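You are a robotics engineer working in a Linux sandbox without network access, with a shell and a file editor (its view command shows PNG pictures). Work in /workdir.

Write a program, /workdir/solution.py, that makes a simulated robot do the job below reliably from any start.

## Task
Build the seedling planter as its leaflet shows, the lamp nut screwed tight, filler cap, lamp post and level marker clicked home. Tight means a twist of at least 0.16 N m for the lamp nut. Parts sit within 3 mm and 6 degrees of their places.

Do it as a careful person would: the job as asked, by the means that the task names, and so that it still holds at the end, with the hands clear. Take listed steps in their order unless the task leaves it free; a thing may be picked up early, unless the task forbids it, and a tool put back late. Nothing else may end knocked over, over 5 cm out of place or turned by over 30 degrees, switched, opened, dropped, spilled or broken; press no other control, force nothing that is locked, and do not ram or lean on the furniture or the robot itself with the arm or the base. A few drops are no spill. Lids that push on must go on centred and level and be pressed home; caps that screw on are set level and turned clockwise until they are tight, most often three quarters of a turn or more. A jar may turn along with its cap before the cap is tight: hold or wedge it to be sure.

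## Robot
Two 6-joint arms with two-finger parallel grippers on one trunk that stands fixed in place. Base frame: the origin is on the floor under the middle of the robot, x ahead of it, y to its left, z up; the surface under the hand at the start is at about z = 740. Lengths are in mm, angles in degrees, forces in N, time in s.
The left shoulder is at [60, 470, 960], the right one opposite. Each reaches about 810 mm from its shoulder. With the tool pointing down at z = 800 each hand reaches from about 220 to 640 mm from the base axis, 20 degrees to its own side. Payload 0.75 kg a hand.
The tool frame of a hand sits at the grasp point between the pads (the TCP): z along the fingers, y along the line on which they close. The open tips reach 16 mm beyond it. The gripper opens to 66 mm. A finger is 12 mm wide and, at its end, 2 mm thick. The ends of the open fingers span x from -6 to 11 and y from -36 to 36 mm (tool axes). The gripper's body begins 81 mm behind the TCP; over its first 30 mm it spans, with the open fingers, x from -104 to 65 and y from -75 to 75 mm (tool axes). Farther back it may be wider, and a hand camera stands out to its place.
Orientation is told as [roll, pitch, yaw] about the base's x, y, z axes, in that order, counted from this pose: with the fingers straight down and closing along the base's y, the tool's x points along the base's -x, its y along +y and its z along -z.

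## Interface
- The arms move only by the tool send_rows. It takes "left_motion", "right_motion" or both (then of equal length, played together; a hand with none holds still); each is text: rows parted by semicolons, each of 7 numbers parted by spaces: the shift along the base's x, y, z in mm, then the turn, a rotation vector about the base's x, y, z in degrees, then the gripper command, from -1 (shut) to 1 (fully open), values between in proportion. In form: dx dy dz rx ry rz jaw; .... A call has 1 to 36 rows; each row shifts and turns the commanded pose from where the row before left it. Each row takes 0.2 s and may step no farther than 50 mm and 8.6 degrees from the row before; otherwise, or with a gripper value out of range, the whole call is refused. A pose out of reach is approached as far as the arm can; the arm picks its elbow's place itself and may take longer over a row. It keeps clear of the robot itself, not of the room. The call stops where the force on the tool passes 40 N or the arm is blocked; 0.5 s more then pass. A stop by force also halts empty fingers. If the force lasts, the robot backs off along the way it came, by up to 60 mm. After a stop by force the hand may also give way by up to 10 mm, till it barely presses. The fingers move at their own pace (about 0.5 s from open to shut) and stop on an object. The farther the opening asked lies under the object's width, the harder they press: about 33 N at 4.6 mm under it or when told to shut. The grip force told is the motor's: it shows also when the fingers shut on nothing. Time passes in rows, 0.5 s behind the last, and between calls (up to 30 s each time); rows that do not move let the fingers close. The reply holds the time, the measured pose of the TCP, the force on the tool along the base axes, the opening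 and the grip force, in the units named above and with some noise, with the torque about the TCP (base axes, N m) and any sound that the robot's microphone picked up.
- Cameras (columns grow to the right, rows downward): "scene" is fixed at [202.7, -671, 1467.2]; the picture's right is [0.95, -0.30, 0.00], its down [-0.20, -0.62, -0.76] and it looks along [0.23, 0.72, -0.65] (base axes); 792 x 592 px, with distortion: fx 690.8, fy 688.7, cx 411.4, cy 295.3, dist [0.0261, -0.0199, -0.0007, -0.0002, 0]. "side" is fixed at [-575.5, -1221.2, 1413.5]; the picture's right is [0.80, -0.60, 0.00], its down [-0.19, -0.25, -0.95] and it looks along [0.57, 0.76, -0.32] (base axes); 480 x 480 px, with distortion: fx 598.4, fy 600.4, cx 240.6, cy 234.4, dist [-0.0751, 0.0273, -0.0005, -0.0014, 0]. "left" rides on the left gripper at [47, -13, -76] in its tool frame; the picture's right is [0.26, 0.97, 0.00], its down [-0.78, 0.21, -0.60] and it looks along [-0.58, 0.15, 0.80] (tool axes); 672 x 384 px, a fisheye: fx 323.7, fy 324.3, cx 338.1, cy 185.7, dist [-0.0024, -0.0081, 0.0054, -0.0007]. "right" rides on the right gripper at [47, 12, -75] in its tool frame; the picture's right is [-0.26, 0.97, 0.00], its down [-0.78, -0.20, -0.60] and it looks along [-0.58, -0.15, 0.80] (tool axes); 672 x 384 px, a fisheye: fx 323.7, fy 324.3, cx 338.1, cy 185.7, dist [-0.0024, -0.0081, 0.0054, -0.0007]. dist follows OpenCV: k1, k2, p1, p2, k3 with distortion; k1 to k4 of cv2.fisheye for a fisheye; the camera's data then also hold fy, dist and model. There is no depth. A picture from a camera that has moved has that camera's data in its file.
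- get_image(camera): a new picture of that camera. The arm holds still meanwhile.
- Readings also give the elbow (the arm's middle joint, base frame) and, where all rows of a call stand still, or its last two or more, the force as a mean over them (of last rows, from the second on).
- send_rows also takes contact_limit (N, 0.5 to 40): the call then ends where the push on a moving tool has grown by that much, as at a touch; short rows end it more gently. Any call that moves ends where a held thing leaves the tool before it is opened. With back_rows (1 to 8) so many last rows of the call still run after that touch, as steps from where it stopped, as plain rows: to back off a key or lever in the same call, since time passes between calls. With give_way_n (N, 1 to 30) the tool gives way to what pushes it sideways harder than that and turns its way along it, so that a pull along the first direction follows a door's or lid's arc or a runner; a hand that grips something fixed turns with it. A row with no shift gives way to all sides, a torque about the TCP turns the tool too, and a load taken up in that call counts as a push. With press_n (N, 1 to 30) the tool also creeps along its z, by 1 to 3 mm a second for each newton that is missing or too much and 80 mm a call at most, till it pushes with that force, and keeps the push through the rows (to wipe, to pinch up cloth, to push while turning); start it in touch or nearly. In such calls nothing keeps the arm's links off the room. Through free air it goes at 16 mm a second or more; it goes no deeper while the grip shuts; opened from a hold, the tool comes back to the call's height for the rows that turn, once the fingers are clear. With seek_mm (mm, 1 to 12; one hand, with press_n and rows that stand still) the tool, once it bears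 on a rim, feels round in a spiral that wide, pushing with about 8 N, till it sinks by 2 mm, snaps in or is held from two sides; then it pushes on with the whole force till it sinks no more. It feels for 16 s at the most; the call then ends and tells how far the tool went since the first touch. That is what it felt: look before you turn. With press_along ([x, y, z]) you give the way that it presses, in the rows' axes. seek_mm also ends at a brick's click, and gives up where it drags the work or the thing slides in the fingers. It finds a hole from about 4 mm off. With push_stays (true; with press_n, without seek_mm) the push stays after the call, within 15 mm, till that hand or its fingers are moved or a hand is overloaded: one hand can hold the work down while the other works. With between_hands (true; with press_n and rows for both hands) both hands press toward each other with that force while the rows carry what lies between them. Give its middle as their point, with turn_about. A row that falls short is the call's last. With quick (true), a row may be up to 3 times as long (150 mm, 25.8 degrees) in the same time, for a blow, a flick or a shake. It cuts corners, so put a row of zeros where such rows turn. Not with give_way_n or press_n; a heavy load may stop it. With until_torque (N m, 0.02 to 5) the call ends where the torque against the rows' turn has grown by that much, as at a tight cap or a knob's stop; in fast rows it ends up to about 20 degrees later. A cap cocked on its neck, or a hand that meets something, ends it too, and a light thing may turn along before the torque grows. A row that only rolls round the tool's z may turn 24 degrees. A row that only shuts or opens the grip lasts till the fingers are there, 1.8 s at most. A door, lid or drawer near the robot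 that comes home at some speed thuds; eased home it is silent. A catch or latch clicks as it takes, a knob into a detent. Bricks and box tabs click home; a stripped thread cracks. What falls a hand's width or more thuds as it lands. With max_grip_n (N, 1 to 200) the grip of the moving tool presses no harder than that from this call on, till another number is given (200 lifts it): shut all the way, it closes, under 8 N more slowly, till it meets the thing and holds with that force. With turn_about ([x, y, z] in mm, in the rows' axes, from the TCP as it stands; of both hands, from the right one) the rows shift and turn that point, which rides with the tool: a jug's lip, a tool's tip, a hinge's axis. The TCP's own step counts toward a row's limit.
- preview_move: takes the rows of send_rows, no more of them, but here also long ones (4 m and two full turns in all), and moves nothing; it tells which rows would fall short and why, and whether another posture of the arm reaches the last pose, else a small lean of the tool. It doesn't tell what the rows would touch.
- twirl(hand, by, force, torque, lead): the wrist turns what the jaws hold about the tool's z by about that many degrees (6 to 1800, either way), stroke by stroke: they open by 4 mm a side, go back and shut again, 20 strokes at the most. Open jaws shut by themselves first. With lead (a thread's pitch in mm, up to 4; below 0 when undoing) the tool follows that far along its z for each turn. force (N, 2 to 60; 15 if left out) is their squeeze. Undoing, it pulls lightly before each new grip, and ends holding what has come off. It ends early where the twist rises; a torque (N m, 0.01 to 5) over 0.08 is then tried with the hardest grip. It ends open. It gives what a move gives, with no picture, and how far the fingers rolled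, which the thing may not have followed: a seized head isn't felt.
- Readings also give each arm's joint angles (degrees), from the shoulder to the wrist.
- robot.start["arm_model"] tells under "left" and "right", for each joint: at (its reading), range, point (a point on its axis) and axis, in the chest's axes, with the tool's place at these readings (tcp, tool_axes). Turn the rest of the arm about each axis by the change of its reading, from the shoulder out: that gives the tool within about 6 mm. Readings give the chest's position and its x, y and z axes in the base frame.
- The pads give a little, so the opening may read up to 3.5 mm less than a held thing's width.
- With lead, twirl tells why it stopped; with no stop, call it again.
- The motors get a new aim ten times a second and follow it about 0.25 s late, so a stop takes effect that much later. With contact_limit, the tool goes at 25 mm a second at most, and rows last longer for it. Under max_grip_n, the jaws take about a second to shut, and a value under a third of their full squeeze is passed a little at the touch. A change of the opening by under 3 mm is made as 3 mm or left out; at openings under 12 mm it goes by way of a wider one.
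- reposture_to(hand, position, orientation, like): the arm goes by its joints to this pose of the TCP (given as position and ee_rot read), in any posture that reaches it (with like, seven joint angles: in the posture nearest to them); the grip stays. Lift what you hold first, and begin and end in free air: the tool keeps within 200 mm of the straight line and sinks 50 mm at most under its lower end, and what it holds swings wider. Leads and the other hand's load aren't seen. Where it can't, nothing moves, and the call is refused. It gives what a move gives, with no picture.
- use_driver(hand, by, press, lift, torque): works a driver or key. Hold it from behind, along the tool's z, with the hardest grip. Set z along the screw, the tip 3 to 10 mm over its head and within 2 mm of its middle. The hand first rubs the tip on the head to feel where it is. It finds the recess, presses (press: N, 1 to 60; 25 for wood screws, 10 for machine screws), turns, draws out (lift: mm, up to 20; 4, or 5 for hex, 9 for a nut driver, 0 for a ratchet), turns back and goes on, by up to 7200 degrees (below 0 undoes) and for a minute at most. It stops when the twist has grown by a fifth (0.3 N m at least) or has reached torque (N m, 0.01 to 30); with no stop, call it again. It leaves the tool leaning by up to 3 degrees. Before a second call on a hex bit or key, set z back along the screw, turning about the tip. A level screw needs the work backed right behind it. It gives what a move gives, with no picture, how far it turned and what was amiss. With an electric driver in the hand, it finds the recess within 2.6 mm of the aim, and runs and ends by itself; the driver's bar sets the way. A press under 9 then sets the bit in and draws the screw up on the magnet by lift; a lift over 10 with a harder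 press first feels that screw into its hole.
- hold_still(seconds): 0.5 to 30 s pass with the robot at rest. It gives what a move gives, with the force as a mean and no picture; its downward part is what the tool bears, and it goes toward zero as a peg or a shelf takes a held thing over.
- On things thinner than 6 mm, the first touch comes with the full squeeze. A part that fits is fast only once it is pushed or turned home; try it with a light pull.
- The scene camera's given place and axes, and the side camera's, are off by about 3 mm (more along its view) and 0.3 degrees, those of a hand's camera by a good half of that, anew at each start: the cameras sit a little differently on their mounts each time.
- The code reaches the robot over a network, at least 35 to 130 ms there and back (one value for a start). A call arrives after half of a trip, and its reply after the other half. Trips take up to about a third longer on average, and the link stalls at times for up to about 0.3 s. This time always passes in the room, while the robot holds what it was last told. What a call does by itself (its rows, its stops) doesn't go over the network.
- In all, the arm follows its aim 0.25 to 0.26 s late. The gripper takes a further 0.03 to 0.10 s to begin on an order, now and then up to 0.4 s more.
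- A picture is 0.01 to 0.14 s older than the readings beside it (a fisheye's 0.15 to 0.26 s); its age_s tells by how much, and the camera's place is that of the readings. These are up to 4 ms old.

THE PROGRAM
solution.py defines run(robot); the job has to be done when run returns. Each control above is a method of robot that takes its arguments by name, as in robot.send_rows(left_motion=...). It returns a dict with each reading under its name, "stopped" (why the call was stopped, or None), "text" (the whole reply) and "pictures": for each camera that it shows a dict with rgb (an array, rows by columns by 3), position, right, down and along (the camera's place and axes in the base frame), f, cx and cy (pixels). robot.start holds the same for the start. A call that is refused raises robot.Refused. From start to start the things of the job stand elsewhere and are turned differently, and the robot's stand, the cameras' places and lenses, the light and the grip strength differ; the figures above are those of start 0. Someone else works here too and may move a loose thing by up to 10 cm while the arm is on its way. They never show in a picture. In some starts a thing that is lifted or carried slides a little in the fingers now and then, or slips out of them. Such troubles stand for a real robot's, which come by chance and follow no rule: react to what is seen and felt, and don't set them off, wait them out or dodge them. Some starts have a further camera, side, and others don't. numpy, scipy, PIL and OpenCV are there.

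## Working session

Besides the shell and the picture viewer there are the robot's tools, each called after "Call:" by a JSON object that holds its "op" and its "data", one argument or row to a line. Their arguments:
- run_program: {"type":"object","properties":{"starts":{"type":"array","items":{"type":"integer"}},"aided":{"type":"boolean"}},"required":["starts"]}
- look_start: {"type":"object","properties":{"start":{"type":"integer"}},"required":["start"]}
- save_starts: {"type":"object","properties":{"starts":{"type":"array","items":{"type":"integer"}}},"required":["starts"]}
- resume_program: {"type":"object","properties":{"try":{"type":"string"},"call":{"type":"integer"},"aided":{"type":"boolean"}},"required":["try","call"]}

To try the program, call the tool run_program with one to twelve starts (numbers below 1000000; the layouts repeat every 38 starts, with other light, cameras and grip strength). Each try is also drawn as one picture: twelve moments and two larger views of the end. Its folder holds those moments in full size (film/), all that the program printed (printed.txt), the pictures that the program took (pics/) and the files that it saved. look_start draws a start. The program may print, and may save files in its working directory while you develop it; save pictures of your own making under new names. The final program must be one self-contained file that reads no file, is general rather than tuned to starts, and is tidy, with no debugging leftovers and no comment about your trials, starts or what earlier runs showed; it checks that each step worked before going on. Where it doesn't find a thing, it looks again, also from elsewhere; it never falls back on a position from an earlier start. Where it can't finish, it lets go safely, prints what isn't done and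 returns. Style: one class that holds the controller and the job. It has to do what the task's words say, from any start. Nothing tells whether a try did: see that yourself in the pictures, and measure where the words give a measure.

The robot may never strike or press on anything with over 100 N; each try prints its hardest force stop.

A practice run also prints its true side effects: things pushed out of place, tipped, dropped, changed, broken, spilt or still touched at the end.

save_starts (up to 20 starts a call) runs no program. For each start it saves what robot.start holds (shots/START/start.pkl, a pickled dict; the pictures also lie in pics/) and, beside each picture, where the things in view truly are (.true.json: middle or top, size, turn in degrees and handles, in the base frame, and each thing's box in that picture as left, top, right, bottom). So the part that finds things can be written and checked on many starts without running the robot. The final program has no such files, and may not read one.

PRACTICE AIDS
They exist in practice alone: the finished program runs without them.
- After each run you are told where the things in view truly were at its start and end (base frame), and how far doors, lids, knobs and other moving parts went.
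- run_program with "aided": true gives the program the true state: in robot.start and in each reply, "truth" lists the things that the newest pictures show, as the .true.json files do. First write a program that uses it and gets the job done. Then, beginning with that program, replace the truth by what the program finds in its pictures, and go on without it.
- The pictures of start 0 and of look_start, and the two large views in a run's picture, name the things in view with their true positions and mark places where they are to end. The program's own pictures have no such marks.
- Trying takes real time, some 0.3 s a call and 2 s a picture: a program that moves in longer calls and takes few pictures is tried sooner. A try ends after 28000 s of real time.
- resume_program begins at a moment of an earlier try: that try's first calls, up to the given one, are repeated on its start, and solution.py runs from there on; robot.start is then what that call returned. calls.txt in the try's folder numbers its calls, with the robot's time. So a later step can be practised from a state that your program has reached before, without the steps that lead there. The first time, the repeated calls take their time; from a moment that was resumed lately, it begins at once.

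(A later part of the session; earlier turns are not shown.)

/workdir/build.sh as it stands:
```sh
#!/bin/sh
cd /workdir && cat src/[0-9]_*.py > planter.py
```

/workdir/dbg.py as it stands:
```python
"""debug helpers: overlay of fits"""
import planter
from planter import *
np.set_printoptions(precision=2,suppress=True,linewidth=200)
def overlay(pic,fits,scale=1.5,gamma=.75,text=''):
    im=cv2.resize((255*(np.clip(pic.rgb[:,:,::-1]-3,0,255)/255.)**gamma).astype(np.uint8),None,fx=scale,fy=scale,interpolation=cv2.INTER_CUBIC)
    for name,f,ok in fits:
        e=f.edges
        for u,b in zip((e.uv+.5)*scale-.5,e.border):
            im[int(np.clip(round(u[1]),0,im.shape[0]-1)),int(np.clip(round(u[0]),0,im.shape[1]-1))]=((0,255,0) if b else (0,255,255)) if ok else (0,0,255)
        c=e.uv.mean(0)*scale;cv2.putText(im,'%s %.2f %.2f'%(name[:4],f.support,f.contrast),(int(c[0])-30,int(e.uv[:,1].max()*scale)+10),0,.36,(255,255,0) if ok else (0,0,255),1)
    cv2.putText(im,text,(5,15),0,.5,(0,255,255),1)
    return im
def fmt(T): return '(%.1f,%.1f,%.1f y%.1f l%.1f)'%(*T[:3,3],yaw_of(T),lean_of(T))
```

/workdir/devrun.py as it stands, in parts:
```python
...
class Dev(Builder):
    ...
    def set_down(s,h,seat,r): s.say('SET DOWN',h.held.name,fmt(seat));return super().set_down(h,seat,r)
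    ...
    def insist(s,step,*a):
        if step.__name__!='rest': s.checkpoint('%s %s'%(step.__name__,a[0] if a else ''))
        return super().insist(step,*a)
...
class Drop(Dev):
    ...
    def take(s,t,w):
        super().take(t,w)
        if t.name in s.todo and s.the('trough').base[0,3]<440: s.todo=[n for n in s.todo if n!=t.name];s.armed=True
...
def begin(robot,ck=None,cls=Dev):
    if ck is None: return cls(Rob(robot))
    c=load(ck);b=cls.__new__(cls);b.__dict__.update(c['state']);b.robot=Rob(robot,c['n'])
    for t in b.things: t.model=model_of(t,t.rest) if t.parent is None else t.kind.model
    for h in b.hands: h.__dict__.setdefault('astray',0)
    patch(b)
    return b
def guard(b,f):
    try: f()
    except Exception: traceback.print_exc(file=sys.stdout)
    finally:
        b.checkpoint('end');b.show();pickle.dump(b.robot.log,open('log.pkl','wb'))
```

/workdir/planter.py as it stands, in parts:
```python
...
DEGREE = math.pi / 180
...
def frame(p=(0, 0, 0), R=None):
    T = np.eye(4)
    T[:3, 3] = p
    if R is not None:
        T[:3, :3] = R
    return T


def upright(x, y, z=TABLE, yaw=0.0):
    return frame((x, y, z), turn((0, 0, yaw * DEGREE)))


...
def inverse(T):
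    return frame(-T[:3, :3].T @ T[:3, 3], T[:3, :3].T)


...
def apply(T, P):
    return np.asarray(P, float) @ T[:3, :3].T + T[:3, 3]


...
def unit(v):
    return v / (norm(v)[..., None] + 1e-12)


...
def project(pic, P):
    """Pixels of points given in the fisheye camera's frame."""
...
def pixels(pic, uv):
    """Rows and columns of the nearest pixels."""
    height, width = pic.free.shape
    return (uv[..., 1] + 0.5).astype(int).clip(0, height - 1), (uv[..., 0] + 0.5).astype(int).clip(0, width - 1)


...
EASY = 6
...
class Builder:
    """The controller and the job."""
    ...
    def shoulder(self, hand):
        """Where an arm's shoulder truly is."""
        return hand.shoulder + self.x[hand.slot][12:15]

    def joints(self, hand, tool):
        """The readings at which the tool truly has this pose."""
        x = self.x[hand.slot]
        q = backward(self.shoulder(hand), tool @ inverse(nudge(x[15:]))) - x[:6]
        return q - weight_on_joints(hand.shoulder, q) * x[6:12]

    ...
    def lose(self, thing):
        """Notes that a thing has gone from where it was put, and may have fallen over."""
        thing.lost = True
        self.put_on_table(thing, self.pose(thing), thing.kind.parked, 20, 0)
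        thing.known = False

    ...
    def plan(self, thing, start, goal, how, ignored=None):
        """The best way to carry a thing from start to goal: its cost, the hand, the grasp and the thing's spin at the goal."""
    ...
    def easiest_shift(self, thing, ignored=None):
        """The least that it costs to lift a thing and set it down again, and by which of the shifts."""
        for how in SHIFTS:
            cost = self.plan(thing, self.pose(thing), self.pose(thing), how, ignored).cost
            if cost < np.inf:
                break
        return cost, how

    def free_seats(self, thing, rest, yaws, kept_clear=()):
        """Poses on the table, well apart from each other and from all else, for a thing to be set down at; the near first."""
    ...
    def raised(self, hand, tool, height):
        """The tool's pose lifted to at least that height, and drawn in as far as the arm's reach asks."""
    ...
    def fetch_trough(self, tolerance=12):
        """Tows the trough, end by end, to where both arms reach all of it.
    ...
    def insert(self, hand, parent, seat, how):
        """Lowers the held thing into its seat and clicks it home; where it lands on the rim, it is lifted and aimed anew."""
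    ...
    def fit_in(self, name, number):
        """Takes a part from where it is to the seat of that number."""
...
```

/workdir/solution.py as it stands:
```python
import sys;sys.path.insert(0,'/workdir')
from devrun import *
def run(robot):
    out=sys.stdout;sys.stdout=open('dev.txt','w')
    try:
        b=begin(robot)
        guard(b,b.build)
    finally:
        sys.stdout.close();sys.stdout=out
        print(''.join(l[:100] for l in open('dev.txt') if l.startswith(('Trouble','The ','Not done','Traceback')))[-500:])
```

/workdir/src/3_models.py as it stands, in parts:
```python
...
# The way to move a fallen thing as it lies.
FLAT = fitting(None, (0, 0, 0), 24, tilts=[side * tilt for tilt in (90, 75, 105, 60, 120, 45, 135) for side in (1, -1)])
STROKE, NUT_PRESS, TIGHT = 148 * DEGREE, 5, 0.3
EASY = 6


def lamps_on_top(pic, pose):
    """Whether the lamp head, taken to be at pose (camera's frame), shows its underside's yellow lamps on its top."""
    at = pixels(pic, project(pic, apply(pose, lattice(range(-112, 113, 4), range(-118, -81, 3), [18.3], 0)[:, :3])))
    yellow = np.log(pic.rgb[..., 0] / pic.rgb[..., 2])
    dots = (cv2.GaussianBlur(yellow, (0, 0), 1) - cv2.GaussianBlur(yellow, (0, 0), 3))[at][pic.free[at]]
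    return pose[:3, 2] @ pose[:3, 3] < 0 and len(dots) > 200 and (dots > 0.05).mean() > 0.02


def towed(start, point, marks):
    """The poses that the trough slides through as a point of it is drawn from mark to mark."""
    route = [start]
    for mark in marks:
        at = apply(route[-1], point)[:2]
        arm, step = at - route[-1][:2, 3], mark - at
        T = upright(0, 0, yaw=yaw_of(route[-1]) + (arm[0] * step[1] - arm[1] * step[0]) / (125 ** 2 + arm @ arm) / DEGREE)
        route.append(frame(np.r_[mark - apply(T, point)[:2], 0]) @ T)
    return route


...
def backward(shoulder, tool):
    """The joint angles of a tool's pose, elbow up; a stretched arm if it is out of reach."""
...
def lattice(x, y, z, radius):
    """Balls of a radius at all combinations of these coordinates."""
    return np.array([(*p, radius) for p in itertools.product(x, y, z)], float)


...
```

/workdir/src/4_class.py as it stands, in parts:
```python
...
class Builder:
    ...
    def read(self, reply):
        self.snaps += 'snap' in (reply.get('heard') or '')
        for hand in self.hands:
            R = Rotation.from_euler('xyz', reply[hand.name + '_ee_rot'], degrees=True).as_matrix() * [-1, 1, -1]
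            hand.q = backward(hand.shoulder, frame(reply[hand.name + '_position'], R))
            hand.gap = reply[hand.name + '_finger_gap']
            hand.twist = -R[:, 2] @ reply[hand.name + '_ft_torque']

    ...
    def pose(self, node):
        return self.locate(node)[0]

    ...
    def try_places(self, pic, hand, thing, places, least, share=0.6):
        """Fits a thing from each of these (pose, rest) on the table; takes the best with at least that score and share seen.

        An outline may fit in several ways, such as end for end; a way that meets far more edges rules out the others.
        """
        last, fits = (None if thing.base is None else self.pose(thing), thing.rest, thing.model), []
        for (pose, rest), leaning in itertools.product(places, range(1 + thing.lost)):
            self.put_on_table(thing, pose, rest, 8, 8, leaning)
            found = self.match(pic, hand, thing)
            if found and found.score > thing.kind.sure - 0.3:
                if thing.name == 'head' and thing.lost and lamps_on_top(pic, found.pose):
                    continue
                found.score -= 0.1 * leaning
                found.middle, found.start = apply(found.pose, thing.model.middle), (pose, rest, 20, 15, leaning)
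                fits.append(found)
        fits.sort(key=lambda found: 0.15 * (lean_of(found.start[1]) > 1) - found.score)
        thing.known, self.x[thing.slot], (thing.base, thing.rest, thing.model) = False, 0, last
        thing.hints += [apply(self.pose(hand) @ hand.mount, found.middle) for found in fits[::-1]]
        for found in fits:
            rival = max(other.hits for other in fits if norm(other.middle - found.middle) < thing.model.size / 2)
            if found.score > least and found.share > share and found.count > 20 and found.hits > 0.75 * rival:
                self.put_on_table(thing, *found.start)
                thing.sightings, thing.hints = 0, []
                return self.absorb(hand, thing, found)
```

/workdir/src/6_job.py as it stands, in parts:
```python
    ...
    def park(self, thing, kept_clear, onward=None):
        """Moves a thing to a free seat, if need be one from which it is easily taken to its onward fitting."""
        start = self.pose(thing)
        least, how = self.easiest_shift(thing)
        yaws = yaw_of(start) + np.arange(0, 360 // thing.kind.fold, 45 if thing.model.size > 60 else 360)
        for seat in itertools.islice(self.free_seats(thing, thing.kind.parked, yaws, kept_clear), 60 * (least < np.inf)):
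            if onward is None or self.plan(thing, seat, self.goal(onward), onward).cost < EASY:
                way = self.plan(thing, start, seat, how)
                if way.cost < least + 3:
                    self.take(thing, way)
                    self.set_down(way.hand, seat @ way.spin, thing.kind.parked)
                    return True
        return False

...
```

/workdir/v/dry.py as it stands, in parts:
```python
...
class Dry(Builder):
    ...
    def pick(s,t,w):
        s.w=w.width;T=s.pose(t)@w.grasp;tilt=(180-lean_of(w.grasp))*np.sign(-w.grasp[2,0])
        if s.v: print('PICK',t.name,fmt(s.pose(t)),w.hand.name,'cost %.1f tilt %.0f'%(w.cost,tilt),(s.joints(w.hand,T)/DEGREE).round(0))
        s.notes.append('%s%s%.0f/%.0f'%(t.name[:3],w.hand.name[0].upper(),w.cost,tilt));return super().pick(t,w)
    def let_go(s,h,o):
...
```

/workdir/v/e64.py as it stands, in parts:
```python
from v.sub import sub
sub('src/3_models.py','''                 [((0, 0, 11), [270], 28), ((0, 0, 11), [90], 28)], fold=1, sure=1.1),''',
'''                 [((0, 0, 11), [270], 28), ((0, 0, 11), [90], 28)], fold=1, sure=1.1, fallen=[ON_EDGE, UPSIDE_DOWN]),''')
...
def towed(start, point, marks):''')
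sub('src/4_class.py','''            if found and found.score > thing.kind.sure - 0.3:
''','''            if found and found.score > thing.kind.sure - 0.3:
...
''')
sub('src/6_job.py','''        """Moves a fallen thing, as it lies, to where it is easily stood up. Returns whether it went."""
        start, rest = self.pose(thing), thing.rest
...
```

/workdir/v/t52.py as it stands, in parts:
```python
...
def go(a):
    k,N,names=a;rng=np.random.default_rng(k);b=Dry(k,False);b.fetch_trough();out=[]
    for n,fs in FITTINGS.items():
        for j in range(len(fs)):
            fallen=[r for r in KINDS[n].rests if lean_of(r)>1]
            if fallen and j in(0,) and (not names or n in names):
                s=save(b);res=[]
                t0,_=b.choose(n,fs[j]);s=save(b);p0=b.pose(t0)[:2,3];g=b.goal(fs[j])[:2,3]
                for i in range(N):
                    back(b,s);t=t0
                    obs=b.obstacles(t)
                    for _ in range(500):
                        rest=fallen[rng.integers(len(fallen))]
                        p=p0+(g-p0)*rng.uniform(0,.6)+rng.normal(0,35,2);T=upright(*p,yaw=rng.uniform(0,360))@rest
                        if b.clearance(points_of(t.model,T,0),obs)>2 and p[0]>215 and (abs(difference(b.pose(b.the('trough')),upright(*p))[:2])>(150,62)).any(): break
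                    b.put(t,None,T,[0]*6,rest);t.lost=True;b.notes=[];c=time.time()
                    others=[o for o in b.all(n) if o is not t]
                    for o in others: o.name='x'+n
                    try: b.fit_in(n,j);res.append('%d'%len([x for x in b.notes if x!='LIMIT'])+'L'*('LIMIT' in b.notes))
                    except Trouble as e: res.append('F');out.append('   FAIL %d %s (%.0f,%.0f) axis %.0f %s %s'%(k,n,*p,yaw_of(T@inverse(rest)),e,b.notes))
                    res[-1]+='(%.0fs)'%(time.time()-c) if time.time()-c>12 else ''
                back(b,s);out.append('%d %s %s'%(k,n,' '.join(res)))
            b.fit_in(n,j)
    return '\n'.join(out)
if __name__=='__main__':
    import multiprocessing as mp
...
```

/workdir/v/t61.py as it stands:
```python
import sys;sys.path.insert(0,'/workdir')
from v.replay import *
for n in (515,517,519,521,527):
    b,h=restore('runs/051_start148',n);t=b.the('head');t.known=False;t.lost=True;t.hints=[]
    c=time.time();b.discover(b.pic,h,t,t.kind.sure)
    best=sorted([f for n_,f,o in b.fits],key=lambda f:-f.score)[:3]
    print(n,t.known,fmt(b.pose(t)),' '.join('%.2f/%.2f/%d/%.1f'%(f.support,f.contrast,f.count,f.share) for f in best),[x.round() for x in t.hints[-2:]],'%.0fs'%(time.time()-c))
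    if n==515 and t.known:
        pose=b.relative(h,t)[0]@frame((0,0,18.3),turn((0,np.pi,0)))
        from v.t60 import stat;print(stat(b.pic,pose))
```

```bash
cd /workdir; cat > v/e65.py <<'E'
from v.sub import sub
s=open('src/3_models.py').read()
a=s.index('def lamps_on_top');b=s.index('def towed')
s=s[:a]+'''def wrong_side_up(pic, pose):
    """Whether the lamp head, taken to be at pose (camera's frame), shows its rows of yellow lamps on top, or none below."""
    from_below = pose[:3, 2] @ unit(apply(pose, (0, -100, 9)))
    P = lattice(range(-114, 115, 2), range(-114, -85, 4), [18.3 * (from_below < 0)], 0)[:, :3]
    at = pixels(pic, project(pic, apply(pose, P)))
    shown = pic.free[at]
    if shown.sum() < 300 or abs(from_below) < 0.25:
        return False
    yellow = np.log(pic.rgb[..., 0] / pic.rgb[..., 2])[at][shown]
    ripple = abs(np.mean((yellow - yellow.mean()) * np.exp(2j * np.pi * P[shown, 0] / LAMP_PITCH)))
    return (ripple > 0.015) != (from_below > 0)


'''+s[b:]
s=s.replace("STROKE, NUT_PRESS, TIGHT = 148 * DEGREE, 5, 0.3\nEASY = 6","STROKE, NUT_PRESS, TIGHT = 148 * DEGREE, 5, 0.3\nEASY, LAMP_PITCH = 6, 19.14")
open('src/3_models.py','w').write(s)
sub('src/4_class.py','lamps_on_top(pic, found.pose)','wrong_side_up(pic, found.pose)')
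E
PYTHONPATH=. python v/e65.py; ./build.sh; OMP_NUM_THREADS=1 python v/t61.py 2>&1 | tail; (time OMP_NUM_THREADS=1 python v/dry.py) 2>&1 | cut -c1-170
```

```text
515 True (508.7,-302.9,863.1 y-172.8 l90.0) 0.99/0.81/190/1.0 0.99/0.81/190/1.0 0.82/0.61/187/1.0 [] 2s
(np.float64(0.04113100515738581), np.float64(-0.28531842272538044), 920)
517 True (507.8,-303.0,863.1 y-172.7 l90.0) 0.88/0.98/142/0.8 0.86/0.97/138/0.8 0.75/0.94/156/0.8 [] 3s
519 True (507.8,-302.4,863.1 y-172.8 l90.0) 0.97/0.61/156/0.8 0.96/0.62/153/0.8 0.97/0.62/153/0.8 [] 1s
521 False (491.6,-265.5,740.0 y-174.2 l0.0) 0.75/0.44/225/1.0 0.74/0.46/225/1.0 0.72/0.45/225/1.0 [array([ 506., -291.,  808.]), array([ 506., -291.,  808.])] 3s
527 True (508.7,-302.6,863.0 y-172.8 l90.0) 0.82/0.65/122/0.6 0.82/0.56/123/0.6 0.81/0.66/123/0.6 [] 2s
0 t=853 pics=127 cpu=25 floL0/0P capL0/0P marR0/10P troR5/-45 troL1/-20 capL1/-20 potL1/20 pluL1/-30 domR1/-20 domR2/-30 posR2/-38
1 t=839 pics=129 cpu=28 floL0/0P capR0/10P nutR0/0P marR0/0P capR1/-20 potL4/-45 pluL1/-20 domR1/-20 domR6/-52P domR2/-30 posR2/-38
2 t=805 pics=126 cpu=21 pumL0/0P floL0/0P capR0/10P marR0/0P capR1/-20 pluL1/-30 domR1/-20 domR2/-30 posR2/-38
3 t=852 pics=129 cpu=23 pumL2/20P floL0/0P capR0/-10P marR0/10P pumL2/-20 capR1/-20 potL4/-45 domR1/-20 posR1/-30P domR3/-38
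4 t=824 pics=126 cpu=21 pumL0/0P floL0/0P capL0/0P marR0/0P troR1/20 capL1/-20 pluL2/-38 domR1/-20 domR2/-30 posR2/-38
5 t=849 pics=126 cpu=20 pumL0/-10P floL0/0P capR0/-10P marR0/0P capR1/-20 potL1/20 pluL1/-30 domR1/-20 domR2/-30 posR2/-38
6 t=862 pics=132 cpu=26 pumL0/0P floL0/0P capR0/10P nutR0/0P marR0/0P troR1/-10 capR1/-20 pluL1/-30 pluL2/-30 domR0/-20 domR9/-48P domR2/-30 posR2/-38
7 t=812 pics=126 cpu=19 pumL0/0P floL0/0P capR0/10P marR0/0P capR1/-20 potL1/20 pluL2/-38 domR1/-20 domR3/-38 posR2/-38
8 t=826 pics=129 cpu=23 pumL0/0P floL0/0P capR0/-10P nutR0/-10P marR0/0P capR1/-20 pluL4/-45 domR1/-20 domR3/-38 posR2/-38
9 t=845 pics=126 cpu=22 pumL0/0P floR0/0P capL0/0P marR0/0P troR1/-10 capL1/-20 potL1/-30 pluL4/-45 domR0/-20 domR4/-45 posR2/-38
10 t=842 pics=126 cpu=21 floL0/0P capL0/0P nutR0/0P marL1/-10P troR1/20 capL1/-20 potL2/-30 pluL3/-38 domR1/-20 domR2/-30 posR2/-38
11 t=823 pics=126 cpu=22 pumL0/0P floL0/0P capR0/-10P marL0/0P troR1/20 capR1/-20 domR1/-20 domR6/-45 posR2/-38
12 t=830 pics=126 cpu=21 pumL0/0P floL0/0P capL1/20P marR0/0P capR1/-20 potL4/-45 pluL2/-38 domR1/-20 domR3/-38 posR2/-38
13 t=825 pics=126 cpu=21 pumL0/0P floL0/0P capR0/-10P marR0/0P capR1/-20 potL4/-45 domR0/-20 domR2/-30 posR2/-38
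14 t=841 pics=126 cpu=21 pumL0/0P floL0/0P capR1/-20P marR0/0P capR1/-20 potL4/-45 pluL1/-20 domR1/-20 domR2/-30 posR2/-38
15 t=852 pics=132 cpu=21 pumL0/0P floL0/0P capL0/0P nutR0/0P marR0/0P troR1/-10 capL1/-20 potL1/20 pluL3/-38 domR0/-20 posR1/-30P domR6/-52
16 t=807 pics=123 cpu=19 floL0/0P capR0/0P marR0/0P troR1/20 capR1/-20 potL2/-30 pluL1/20 domR1/-20 domR2/-30 posR2/-38
17 t=870 pics=132 cpu=22 pumL0/0P floL0/0P capR1/-20P nutR0/0P marR0/0P capR1/-20 potL1/20 pluL4/-45 domR1/-20 posR1/-30P domR6/-52
18 t=845 pics=132 cpu=24 pumL0/0P floL0/0P capL0/0P nutR0/0P marR0/0P troR1/-10 capL1/-20 potL1/20 pluL1/-30 domR0/-20 domR8/-48P domR2/-30 posR2/-38
19 t=835 pics=126 cpu=20 pumL0/0P floL0/0P capR0/-10P marR0/0P capR1/-20 potL1/20 pluL2/-38 domR1/-20 domR2/-38 posR2/-38
20 t=841 pics=126 cpu=23 pumL0/0P floR0/10P capR0/-10P marR0/0P capR1/-20 potL1/20 pluL1/-20 domR1/-20 domR6/-45 posR2/-38
21 t=835 pics=126 cpu=20 pumL0/-10P floL0/0P capR0/10P marR0/0P capR1/-20 potL1/-30 pluL1/-20 domR1/-20 domR2/-30 posR2/-38
22 t=817 pics=126 cpu=21 pumL0/0P floL0/0P capR0/10P marR0/0P troR1/-10 capR1/-20 potL3/-38 pluL1/20 domR1/-20 domR3/-38 posR2/-38
23 t=821 pics=129 cpu=22 floL0/0P capL1/20P nutR0/0P marR0/0P troR1/20 decL2/0 capR1/-20 potL1/20 pluL5/-45 domR0/-20 posR1/-30P domR2/-38
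24 t=828 pics=129 cpu=22 pumL1/0P floL0/0P capL1/20P marL0/0P troR1/20 decL1/0 capR1/-20 potL1/-10 pluL4/-45 domR0/-20 posR1/-30P domR6/-52
25 t=789 pics=123 cpu=20 pumL0/0P floL0/0P capR0/10P capR1/-20 domR1/-20 domR2/-30 posR2/-38
26 t=848 pics=129 cpu=21 pumL0/0P floL0/0P capR0/10P marR0/0P capR1/-20 potL1/-30 pluL1/-20 domR1/-20 posR1/-30P domR6/-52
27 t=853 pics=129 cpu=22 pumL0/0P floL0/0P capR0/10P marL0/0P troR1/-10 capR1/-20 potL4/-45 pluL3/-38 domR1/-20 posR1/-30P domR4/-38
28 t=820 pics=126 cpu=21 pumL0/0P floL0/0P capL0/0P marR0/0P capL1/-20 potL4/-38 pluL1/-30 domR0/-20 domR6/-38 posR2/-38
29 t=849 pics=132 cpu=23 pumL0/0P floL0/0P capR0/10P nutR0/0P marR0/0P troR1/20 capR1/-20 potL1/-30 domR0/-20 domR14/55P domR2/-30 posR2/-38
30 t=838 pics=129 cpu=20 pumL0/0P floL0/0P capL0/0P marR0/0P capL1/-20 potL6/-48P pluL1/-30 domR1/-20 domR2/-30 posR2/-38
31 t=829 pics=129 cpu=20 pumL0/0P floL0/0P capR0/-10P marR0/0P capR1/-20 potL4/-38 pluL6/-52 domR1/-20 posR1/-30P domR6/-52
32 t=844 pics=126 cpu=21 pumL0/0P floL0/0P capR0/10P marR0/0P capR1/-20 potL2/-38 pluL2/-30 domR1/-20 domR2/-30 posR2/-38
33 t=852 pics=132 cpu=21 pumL0/0P floL0/0P capR0/-10P nutR0/0P marR0/0P troR1/-10 capR1/-20 potL1/-30 pluL1/-30 domR1/-20 posR1/-30P domR4/-45
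34 t=819 pics=129 cpu=24 pumL0/0P floL0/0P capR0/10P marR0/0P troR1/-10 capR1/-20 potL1/20 domR1/-20 domR9/-55P domR2/-30 posR2/-38
35 t=847 pics=129 cpu=21 pumL0/0P floR0/-10P capR0/0P marR0/0P troR1/20 capR1/-20 pluL2/-38 domR0/-20 posR1/-30P domR3/-38
36 t=828 pics=126 cpu=19 pumL0/0P floL0/0P capR0/-10P marR0/0P troR1/-10 capR1/-20 pluL1/-20 domR1/-20 domR2/-30 posR2/-38
37 t=799 pics=123 cpu=19 pumL0/0P floL0/0P capL1/20P capR1/-20 potL1/-30 pluL1/-30 domR1/-20 domR2/-30 posR2/-38

real	6m50.679s
user	13m33.153s
sys	0m0.179s
```

```bash
cd /workdir; cat > flip_solution.py <<'E'
import sys;sys.path.insert(0,'/workdir')
from devrun import *
def tip(b,t,rest,how,rng):
    """practice only: lays the head over with the arm, then forgets it"""
    start=b.pose(t);yaws=list(rng.permutation(np.arange(0,360,30)));best=None
    for seat in itertools.islice(b.free_seats(t,rest,yaws),120):
        way=b.plan(t,start,seat,how)
        if way.cost<np.inf and (best is None or way.cost<best[0].cost): best=way,seat
        if way.cost<8: break
    way,seat=best;b.take(t,way);b.set_down(way.hand,seat,rest)
def run(robot):
    out=sys.stdout;sys.stdout=open('dev.txt','w')
    try:
        b=begin(robot)
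        def go():
            for st in [(b.survey,),(b.find_all,),(b.fetch_trough,),(b.fit_in,'post',0)]: b.insist(*st)
            t=b.the('head');rng=np.random.default_rng(int(abs(b.pose(t)[0,3])*1000))
            b.insist(tip,b,t,ON_EDGE,SHIFTS[0],rng)
            if rng.random()<.6: print('The head goes upside down');b.insist(tip,b,t,UPSIDE_DOWN,FLAT,rng)
            b.lose(t);t.base=frame(np.r_[rng.normal(0,20,2),0])@t.base
            for st in [(b.fit_in,'head',0)]: b.insist(*st)
            print('The steps are done')
        guard(b,go)
    finally:
        sys.stdout.close();sys.stdout=out
        print(''.join(l[:100] for l in open('dev.txt') if l.startswith(('Trouble','The ','Not done','Traceback')))[-500:])
E
cat > v/t63.py <<'E'
import sys;sys.path.insert(0,'/workdir')
from v.dry import *
from flip_solution import tip
def go(k):
    b=Dry(k,False);b.fetch_trough();b.fit_in('post',0);t=b.the('head');rng=np.random.default_rng(k);c=time.time()
    try:
        b.notes=[];tip(b,t,ON_EDGE,SHIFTS[0],rng);b.notes.append(fmt(b.pose(t)))
        if k%2: tip(b,t,UPSIDE_DOWN,FLAT,rng);b.notes.append(fmt(b.pose(t)))
        t.lost=True;b.fit_in('head',0)
    except Exception as e: b.notes.append('FAIL '+repr(e))
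    return '%d %s %.0fs'%(k,' '.join(b.notes),time.time()-c)
if __name__=='__main__':
    import multiprocessing as mp
    for r in mp.Pool(2).imap(go,[int(a) for a in sys.argv[1:]]): print(r,flush=True)
E
time OMP_NUM_THREADS=1 python v/t63.py 0 1 2 3 4 5 6 7; time OMP_NUM_THREADS=1 python v/t52.py 6 1 2 3 4 head
```

```text
0 heaR5/30P (294.2,-215.5,863.0 y60.0 l90.0) heaR2/20 3s
1 heaR7/30P (511.0,-220.0,863.0 y-90.0 l90.0) FAIL TypeError('cannot unpack non-iterable NoneType object') 7s
2 heaR6/52P (549.8,-235.5,863.0 y-60.0 l90.0) heaR1/-90P heaR4/20 6s
3 heaR5/30P (374.2,-255.5,863.0 y60.0 l90.0) heaR6/135P (442.0,-220.0,762.8 y-90.0 l177.8) heaR7/-135P heaR3/30 4s
4 heaR4/30P (314.2,-275.5,863.0 y60.0 l90.0) heaR3/20 FAIL Trouble('no free way for the right hand') 2s
5 heaR4/30P (294.2,-255.5,863.0 y60.0 l90.0) heaR4/135P (502.0,-240.0,762.8 y0.0 l177.8) heaR6/135P heaR3/20 5s
6 heaR7/30P (349.8,-284.5,863.0 y-120.0 l90.0) heaR4/38 2s
7 heaR5/30P (294.2,-255.5,863.0 y60.0 l90.0) FAIL TypeError('cannot unpack non-iterable NoneType object') 6s
   FAIL 1 head (356,-220) axis -165 no free way for the right hand ['heaR5/-38']
1 head 2 2 2 2 2 F
   FAIL 2 head (461,-199) axis -39 no way to carry the head []
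2 head 2 F 2 1 1 1
   FAIL 3 head (478,-247) axis 34 no way to carry the head []
3 head F 1 1 2 1 1
   FAIL 4 head (460,-219) axis -46 no way to carry the head []
   FAIL 4 head (519,-214) axis -26 no way to carry the head []
   FAIL 4 head (442,-87) axis 15 no way to carry the head []
4 head F F 1 1 2 F
real	0m41.353s
user	1m12.718s
sys	0m0.100s

real	1m15.437s
user	2m18.591s
sys	0m0.092s
```

```bash
cd /workdir; cat > v/t64.py <<'E'
import sys;sys.path.insert(0,'/workdir')
from v.dry import *
b=Dry(4,False);b.fetch_trough();b.fit_in('post',0);t=b.the('head')
b.put(t,None,upright(314.2,-275.5,yaw=60)@ON_EDGE,[0]*6,ON_EDGE);t.lost=True;b.v=True
ot=b.travel
def tr(h,g):
    try: ot(h,g)
    except Trouble:
        print('from',(h.q/DEGREE).round(),fmt(b.pose(h)),'to',(b.joints(h,g)/DEGREE).round(),fmt(g))
        for H in (950,1000,1050,1100,1125):
            print(H,[(backward(b.shoulder(h),b.raised(h,T,H))/DEGREE).round() for T in (b.pose(h),g)])
        raise
b.travel=tr
b.fit_in('head',0)
E
OMP_NUM_THREADS=1 python v/t64.py 2>&1 | head -12
```

```text
PICK head (306.4,-271.0,863.0 y60.0 l90.0) right cost 2.5 tilt 20 [ 12.  40.   8.  40. 100.  28.]
from [ 12.  34.   8.  41. 104.  32.] (326.1,-282.4,908.0 y150.0 l110.0) to [ 46.  25. -18.  15.  66. -48.] (393.2,-59.2,981.2 y-89.5 l160.0)
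950 [array([ 12.,  29.,   7.,  43., 111.,  36.]), array([ 46.,  25., -18.,  15.,  69., -48.])]
1000 [array([ 12.,  24.,   5.,  45., 117.,  42.]), array([ 46.,  25., -21.,  15.,  72., -48.])]
1050 [array([-11., -16.,  45.,  23., 127.,  21.]), array([ 46.,  25., -31.,  14.,  82., -45.])]
1100 [array([-11., -20.,  38.,  27., 137.,  27.]), array([ 46.,  28., -45.,  14.,  93., -42.])]
1125 [array([-11., -22.,  35.,  30., 142.,  31.]), array([ 46.,  31., -56.,  14., 100., -40.])]
Traceback (most recent call last):
  File "/workdir/v/t64.py", line 14, in <module>
    b.fit_in('head',0)
    ~~~~~~~~^^^^^^^^^^
  File "/workdir/planter.py", line 1870, in fit_in
```

```bash
cd /workdir; cat > v/e66.py <<'E'
from v.sub import sub
sub('src/3_models.py','for tilt in (90, 75, 105, 60, 120, 45, 135) for','for tilt in (90, 75, 105, 60, 120, 45, 135, 150, 165) for')
sub('v/t52.py','try: b.fit_in(n,j);res','try: Builder.insist(b,b.fit_in,n,j);res')
sub('v/t63.py',"b.fit_in('head',0)\n","Builder.insist(b,b.fit_in,'head',0)\n")
E
PYTHONPATH=. python v/e66.py; ./build.sh; time OMP_NUM_THREADS=1 python v/t63.py 0 1 2 3 4 5 6 7 | uniq; time OMP_NUM_THREADS=1 python v/t52.py 6 1 2 3 4 head | uniq
```

```text
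0 heaR5/30P (294.2,-215.5,863.0 y60.0 l90.0) heaR2/20 2s
1 heaR7/30P (511.0,-220.0,863.0 y-90.0 l90.0) FAIL TypeError('cannot unpack non-iterable NoneType object') 6s
2 heaR6/52P (549.8,-235.5,863.0 y-60.0 l90.0) heaR1/-90P heaR4/20 6s
3 heaR5/30P (374.2,-255.5,863.0 y60.0 l90.0) heaR6/-150P (442.0,-220.0,762.8 y-90.0 l177.8) FAIL Trouble('no way to carry the head') 25s
4 heaR4/30P (314.2,-275.5,863.0 y60.0 l90.0) heaR3/20P heaR0/0 7s
5 heaR4/30P (294.2,-255.5,863.0 y60.0 l90.0) heaR4/135P (502.0,-240.0,762.8 y0.0 l177.8) FAIL Trouble('no way to carry the head') 24s
6 heaR7/30P (349.8,-284.5,863.0 y-120.0 l90.0) heaR4/38 2s
Trouble: no free way for the right hand.
Trouble: no way to carry the head.
7 heaR5/30P (294.2,-255.5,863.0 y60.0 l90.0) heaR7/150P (502.0,-120.0,762.8 y-90.0 l177.8) FAIL Trouble('no way to carry the head') 25s
   FAIL 1 head (479,-211) axis -162 no way to carry the head []
   FAIL 1 head (512,-263) axis 175 no way to carry the head []
1 head 2 F(31s) 2 2 F(32s) 2
   FAIL 2 head (461,-199) axis -39 no way to carry the head []
2 head 2 F(28s) 2 1 1 1
   FAIL 3 head (478,-247) axis 34 no way to carry the head []
3 head F(35s) 1 1 2 1 1
Trouble: no way to carry the head.
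   FAIL 4 head (460,-219) axis -46 no way to carry the head []
   FAIL 4 head (519,-214) axis -26 no way to carry the head []
   FAIL 4 head (442,-87) axis 15 no way to carry the head []
4 head F(27s) F(27s) 1 1 2 F(42s)
real	1m17.443s
user	2m14.397s
sys	0m0.079s

real	3m41.034s
user	5m41.527s
sys	0m0.086s
```

```bash
cd /workdir; cat > v/t64.py <<'E'
import sys;sys.path.insert(0,'/workdir')
from v.dry import *
def go(a):
    k,x,y,yaw,rest=a;rest=[ON_EDGE,UPSIDE_DOWN][rest]
    b=Dry(k,False);b.fetch_trough();b.fit_in('post',0);t=b.the('head')
    start=upright(x,y,yaw=yaw)@rest;b.put(t,None,start,[0]*6,rest);t.lost=True
    out=['%s least %.1f shift %.1f'%(a,b.plan(t,start,start,FLAT).cost,b.easiest_shift(t)[0])];r=[]
    for seat in itertools.islice(b.free_seats(t,ON_EDGE,range(0,360,45)),160):
        w=b.plan(t,start,seat,FLAT)
        if w.cost<np.inf: r.append('%.0f/%.0f'%(w.cost,min(99,b.plan(t, seat, seat @ inverse(ON_EDGE), SHIFTS[0]).cost)))
        else: r.append('-')
    return ' '.join(out+r)
if __name__=='__main__':
    import multiprocessing as mp
    for r in mp.Pool(2).imap(go,[(k,x,y,yaw,r) for k,x,y,yaw in((2,461,-199,-39),(4,460,-219,-46),(4,519,-214,-26),(4,442,-87,15),(1,479,-211,-162),(3,478,-247,34)) for r in(0,1)]): print(r,flush=True)
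E
OMP_NUM_THREADS=1 python v/t64.py 2>&1 | head -20
```

```text
(2, 461, -199, -39, 0) least 0.5 shift 3.8 0/3 1/99 0/3 1/99 1/99 1/7 2/99 1/99 1/5 1/99 1/99 0/6 - - 1/99 1/7 - - - - - - - - - - - - - - - - - - - -
(2, 461, -199, -39, 1) least 0.2 shift inf - 7/99 - 10/99 7/99 - - - - 7/99 8/99 - - - 9/99 - - - - - - - - - - - - - - - - - - - - -
(4, 460, -219, -46, 0) least 1.0 shift 4.8 1/2 1/3 1/3 1/4 1/2 1/4 1/3 1/2 1/5 1/3 1/5 1/99 1/2 1/5 1/3 1/14 1/3 1/8 1/99 1/99 1/5 1/7 1/4 1/99 1/99 1/99 1/4 1/99 1/99 1/99 1/99 1/99 - - - - - - - -
(4, 460, -219, -46, 1) least 0.2 shift inf 9/2 9/3 11/3 9/4 9/2 9/4 - 9/2 10/5 9/3 9/2 9/5 - 9/99 14/3 10/14 - - 12/99 10/99 11/5 - - - 10/99 - - - 10/99 - 10/99 - - - - - - - - -
(4, 519, -214, -26, 0) least 0.0 shift 2.1 0/3 0/3 0/3 0/5 0/3 0/99 0/99 0/6 0/2 0/3 0/3 0/3 0/99 0/3 0/3 0/14 0/2 0/5 0/3 0/4 0/99 0/99 0/99 1/99 1/99 0/99 0/6 - 5/99 - - - - - - - -
(4, 519, -214, -26, 1) least 0.2 shift inf 8/2 7/3 - 7/4 - - 10/99 7/11 12/4 - 14/2 7/4 - 7/2 7/5 7/3 - 7/5 15/2 7/5 - - - - 7/99 - - - 7/99 - - - - - - - - -
(4, 442, -87, 15, 0) least 0.3 shift 2.0 0/3 1/99 0/2 1/3 0/2 1/4 0/5 2/99 0/3 1/3 0/4 0/99 - 2/99 0/2 1/5 0/3 0/2 1/5 1/3 - - 0/3 1/9 0/3 1/5 0/3 0/99 - 1/99 1/8 1/7 - 2/99 - - 1/99 1/99 - - - -
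(4, 442, -87, 15, 1) least 2.2 shift inf - - - - - - - - - - - - - - - - - - - - - - - - - - - - - - - - - - - - - - - - - -
(1, 479, -211, -162, 0) least 0.0 shift 4.0 0/99 0/99 0/5 1/7 0/99 0/99 0/5 0/99 0/99 0/99 5/99 8/99 5/99 8/99 - - - - - - - - - - - - - -
(1, 479, -211, -162, 1) least 0.3 shift inf 6/99 8/99 - - - 5/99 - 5/99 5/99 - 6/99 - 6/99 - - - - - - - - - - - - - - -
(3, 478, -247, 34, 0) least 0.0 shift 1.8 0/3 0/3 0/2 0/3 0/99 1/7 0/99 1/99 0/2 0/3 0/3 0/99 0/99 0/99 0/3 0/99 0/99 0/5 0/99 0/6 0/4 0/99 1/99 1/99 1/14 3/99 0/99 1/99 2/99 1/8 0/99 0/7 - - - - - - - - - - - -
(3, 478, -247, 34, 1) least 0.3 shift inf 6/3 5/3 6/2 5/3 8/99 - 6/2 5/3 10/99 - - - 6/99 5/99 - 7/99 6/99 - 8/99 - - - 6/99 - - 10/99 7/99 5/99 - - 7/99 - - - - - - - - - - - - -
```

```bash
cd /workdir; cat > v/e67.py <<'E'
from v.sub import sub
sub('src/6_job.py','''            if way.cost < least + 3:
                if self.plan(thing, seat, seat @ inverse(rest)''','''            if way.cost < least + (3 if rest is thing.rest else 2 * EASY):
                if self.plan(thing, seat, seat @ inverse(rest)''')
E
PYTHONPATH=. python v/e67.py; ./build.sh; time OMP_NUM_THREADS=1 python v/t63.py 1 3 5 7 9 11 | uniq; cp flip_solution.py solution.py
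```

```text
1 heaR7/30P (511.0,-220.0,863.0 y-90.0 l90.0) FAIL TypeError('cannot unpack non-iterable NoneType object') 7s
3 heaR5/30P (374.2,-255.5,863.0 y60.0 l90.0) heaR6/-150P (442.0,-220.0,762.8 y-90.0 l177.8) heaR7/-135P heaR3/30 4s
5 heaR4/30P (294.2,-255.5,863.0 y60.0 l90.0) heaR4/135P (502.0,-240.0,762.8 y0.0 l177.8) heaR6/135P heaR3/20 5s
7 heaR5/30P (294.2,-255.5,863.0 y60.0 l90.0) heaR7/150P (502.0,-120.0,762.8 y-90.0 l177.8) heaR7/-150PP heaR0/0 23s
9 heaR4/30P (294.2,-275.5,863.0 y60.0 l90.0) heaR4/150P (402.0,-280.0,762.8 y30.0 l177.8) heaR5/-135P heaR2/20 4s
Trouble: no free way for the right hand.
11 heaR4/38P (394.2,-235.5,863.0 y60.0 l90.0) heaR4/-165P (362.0,-160.0,762.8 y-120.0 l177.8) heaR8/-135P heaR5/30 7s
real	0m41.496s
user	1m20.249s
sys	0m0.075s
```

Call:
{"op": "run_program", "data": {
  "starts": [151,152,153,154],
  "aided": true
}}

```text
start 151: the program ran to its end; ended at 302 s after 161 calls; force stops 0; side effects: none; picture: runs/052_start151/film.png
truly, at the start (base frame, mm): planter trough middle [562.0, 53.0, 771.0], turned -95.0 degrees; water pump middle [393.0, 173.0, 765.0], turned -53.0 degrees; level float middle [389.0, 100.0, 782.0], turned -104.0 degrees; planter deck middle [515.0, 290.0, 757.0], turned 1.0 degrees; net pot middle [389.0, 407.0, 760.0], turned -96.0 degrees; seedling plug middle [407.0, 489.0, 770.0], turned -58.0 degrees; grow dome middle [354.0, -282.0, 760.0], turned -117.0 degrees; net pot middle [530.0, 410.0, 760.0], turned -92.0 degrees; seedling plug middle [469.0, 462.0, 770.0], turned -51.0 degrees; grow dome middle [440.0, -398.0, 760.0], turned -59.0 degrees; net pot middle [597.0, 447.0, 760.0], turned -104.0 degrees; seedling plug middle [609.0, 519.0, 770.0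], turned 19.0 degrees; grow dome middle [539.0, -402.0, 760.0], turned -96.0 degrees; net pot middle [720.0, 304.0, 760.0], turned -110.0 degrees; seedling plug middle [726.0, 462.0, 770.0], turned 30.0 degrees; grow dome middle [639.0, -378.0, 760.0], turned -127.0 degrees
truly, at the end (base frame, mm): planter trough middle [405.0, 3.0, 771.0], turned -179.0 degrees; water pump middle [267.0, 177.0, 765.0], turned -53.0 degrees; level float middle [268.0, 259.0, 782.0], turned -104.0 degrees; planter deck middle [515.0, 290.0, 757.0], turned 1.0 degrees; net pot middle [389.0, 407.0, 760.0], turned -96.0 degrees; seedling plug middle [407.0, 489.0, 770.0], turned -58.0 degrees; grow dome middle [354.0, -282.0, 760.0], turned -117.0 degrees; net pot middle [530.0, 410.0, 760.0], turned -92.0 degrees; seedling plug middle [469.0, 462.0, 770.0], turned -51.0 degrees; grow dome middle [440.0, -398.0, 760.0], turned -59.0 degrees; net pot middle [597.0, 447.0, 760.0], turned -104.0 degrees; seedling plug middle [609.0, 519.0, 770.0], turned 19.0 degrees; grow dome middle [539.0, -402.0, 760.0], turned -96.0 degrees; net pot middle [720.0, 304.0, 760.0], turned -110.0 degrees; seedling plug middle [726.0, 462.0, 770.0], turned 30.0 degrees; grow dome middle [639.0, -378.0, 760.0], turned -127.0 degrees
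Trouble: the trough is not where it was.
The head goes upside down
Traceback (most recent call last):

start 152: the program ran to its end; ended at 374 s after 207 calls; force stops 0; side effects: none; picture: runs/052_start152/film.png
truly, at the start (base frame, mm): planter trough middle [608.0, 130.0, 771.0], turned -80.0 degrees; water pump middle [373.0, 220.0, 765.0], turned -100.0 degrees; level float middle [433.0, 188.0, 782.0], turned -119.0 degrees; planter deck middle [502.0, 387.0, 757.0], turned 0.0 degrees; net pot middle [309.0, 417.0, 760.0], turned -121.0 degrees; seedling plug middle [413.0, 595.0, 770.0], turned -114.0 degrees; grow dome middle [392.0, -276.0, 760.0], turned -123.0 degrees; net pot middle [409.0, 490.0, 760.0], turned -102.0 degrees; seedling plug middle [503.0, 570.0, 770.0], turned -21.0 degrees; grow dome middle [481.0, -271.0, 760.0], turned -57.0 degrees; net pot middle [688.0, 434.0, 760.0], turned -91.0 degrees; seedling plug middle [576.0, 566.0, 770.0], turned -17.0 degrees; grow dome middle [565.0, -283.0, 760.0], turned -75.0 degrees; net pot middle [661.0, 528.0, 760.0], turned -103.0 degrees; seedling plug middle [726.0, 499.0, 770.0], turned 96.0 degrees; grow dome middle [677.0, -260.0, 760.0], turned -84.0 degrees
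truly, at the end (base frame, mm): planter trough middle [387.0, 32.0, 771.0], turned -179.0 degrees; water pump middle [263.0, 340.0, 765.0], turned -101.0 degrees; level float middle [265.0, 199.0, 782.0], turned -120.0 degrees; planter deck middle [502.0, 387.0, 757.0], turned 0.0 degrees; net pot middle [309.0, 417.0, 760.0], turned -121.0 degrees; seedling plug middle [413.0, 595.0, 770.0], turned -114.0 degrees; grow dome middle [392.0, -276.0, 760.0], turned -123.0 degrees; net pot middle [409.0, 490.0, 760.0], turned -102.0 degrees; seedling plug middle [503.0, 570.0, 770.0], turned -21.0 degrees; grow dome middle [481.0, -271.0, 760.0], turned -57.0 degrees; net pot middle [688.0, 434.0, 760.0], turned -91.0 degrees; seedling plug middle [576.0, 566.0, 770.0], turned -17.0 degrees; grow dome middle [565.0, -283.0, 760.0], turned -75.0 degrees; net pot middle [661.0, 528.0, 760.0], turned -103.0 degrees; seedling plug middle [726.0, 499.0, 770.0], turned 96.0 degrees; grow dome middle [677.0, -260.0, 760.0], turned -84.0 degrees
The steps are done

start 153: the program ran to its end; ended at 284 s after 161 calls; force stops 0; side effects: none; picture: runs/052_start153/film.png
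truly, at the start (base frame, mm): planter trough middle [574.0, 36.0, 771.0], turned -99.0 degrees; water pump middle [397.0, 163.0, 765.0], turned -114.0 degrees; level float middle [413.0, 78.0, 782.0], turned -77.0 degrees; planter deck middle [548.0, 278.0, 757.0], turned 5.0 degrees; net pot middle [342.0, 301.0, 760.0], turned -106.0 degrees; seedling plug middle [373.0, 385.0, 770.0], turned -111.0 degrees; grow dome middle [338.0, -269.0, 760.0], turned -130.0 degrees; net pot middle [489.0, 405.0, 760.0], turned -111.0 degrees; seedling plug middle [528.0, 488.0, 770.0], turned -38.0 degrees; grow dome middle [415.0, -371.0, 760.0], turned -126.0 degrees; net pot middle [596.0, 398.0, 760.0], turned -66.0 degrees; seedling plug middle [607.0, 509.0, 770.0], turned -2.0 degrees; grow dome middle [567.0, -377.0, 760.0], turned -73.0 degrees; net pot middle [777.0, 364.0, 760.0], turned -95.0 degrees; seedling plug middle [694.0, 471.0, 770.0], turned 53.0 degrees; grow dome middle [751.0, -351.0, 760.0], turned -87.0 degrees
truly, at the end (base frame, mm): planter trough middle [400.0, 6.0, 771.0], turned 179.0 degrees; water pump middle [349.0, 201.0, 765.0], turned -114.0 degrees; level float middle [270.0, 158.0, 782.0], turned -77.0 degrees; planter deck middle [548.0, 278.0, 757.0], turned 5.0 degrees; net pot middle [342.0, 301.0, 760.0], turned -106.0 degrees; seedling plug middle [373.0, 385.0, 770.0], turned -111.0 degrees; grow dome middle [338.0, -269.0, 760.0], turned -130.0 degrees; net pot middle [489.0, 405.0, 760.0], turned -111.0 degrees; seedling plug middle [528.0, 488.0, 770.0], turned -38.0 degrees; grow dome middle [415.0, -371.0, 760.0], turned -126.0 degrees; net pot middle [596.0, 398.0, 760.0], turned -66.0 degrees; seedling plug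 middle [607.0, 509.0, 770.0], turned -2.0 degrees; grow dome middle [567.0, -377.0, 760.0], turned -73.0 degrees; net pot middle [777.0, 364.0, 760.0], turned -95.0 degrees; seedling plug middle [694.0, 471.0, 770.0], turned 53.0 degrees; grow dome middle [751.0, -351.0, 760.0], turned -87.0 degrees
Trouble: the nut is not where it was.
Trouble: the nut has been moved.
The head goes upside down
Traceback (most recent call last):

start 154: the program ran to its end; ended at 357 s after 185 calls; force stops 0; side effects: none; picture: runs/052_start154/film.png
truly, at the start (base frame, mm): planter trough middle [585.0, 51.0, 771.0], turned -98.0 degrees; water pump middle [341.0, 13.0, 765.0], turned -128.0 degrees; level float middle [434.0, 99.0, 782.0], turned -64.0 degrees; planter deck middle [545.0, 294.0, 757.0], turned -4.0 degrees; net pot middle [393.0, 399.0, 760.0], turned -88.0 degrees; seedling plug middle [436.0, 474.0, 770.0], turned -56.0 degrees; grow dome middle [338.0, -238.0, 760.0], turned -70.0 degrees; net pot middle [518.0, 410.0, 760.0], turned -89.0 degrees; seedling plug middle [491.0, 463.0, 770.0], turned -6.0 degrees; grow dome middle [403.0, -387.0, 760.0], turned -91.0 degrees; net pot middle [589.0, 403.0, 760.0], turned -97.0 degrees; seedling plug middle [572.0, 503.0, 770.0], turned -18.0 degrees; grow dome middle [504.0, -415.0, 760.0], turned -61.0 degrees; net pot middle [653.0, 400.0, 760.0], turned -90.0 degrees; seedling plug middle [730.0, 496.0, 770.0], turned 29.0 degrees; grow dome middle [715.0, -360.0, 760.0], turned -71.0 degrees
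truly, at the end (base frame, mm): planter trough middle [390.0, -1.0, 771.0], turned -180.0 degrees; water pump middle [261.0, 157.0, 765.0], turned -129.0 degrees; level float middle [339.0, 180.0, 782.0], turned -64.0 degrees; planter deck middle [545.0, 294.0, 757.0], turned -4.0 degrees; net pot middle [393.0, 399.0, 760.0], turned -88.0 degrees; seedling plug middle [436.0, 474.0, 770.0], turned -56.0 degrees; grow dome middle [338.0, -238.0, 760.0], turned -70.0 degrees; net pot middle [518.0, 410.0, 760.0], turned -89.0 degrees; seedling plug middle [491.0, 463.0, 770.0], turned -6.0 degrees; grow dome middle [403.0, -387.0, 760.0], turned -91.0 degrees; net pot middle [589.0, 403.0, 760.0], turned -97.0 degrees; seedling plug middle [572.0, 503.0, 770.0], turned -18.0 degrees; grow dome middle [504.0, -415.0, 760.0], turned -61.0 degrees; net pot middle [653.0, 400.0, 760.0], turned -90.0 degrees; seedling plug middle [730.0, 496.0, 770.0], turned 29.0 degrees; grow dome middle [715.0, -360.0, 760.0], turned -71.0 degrees
The steps are done
```

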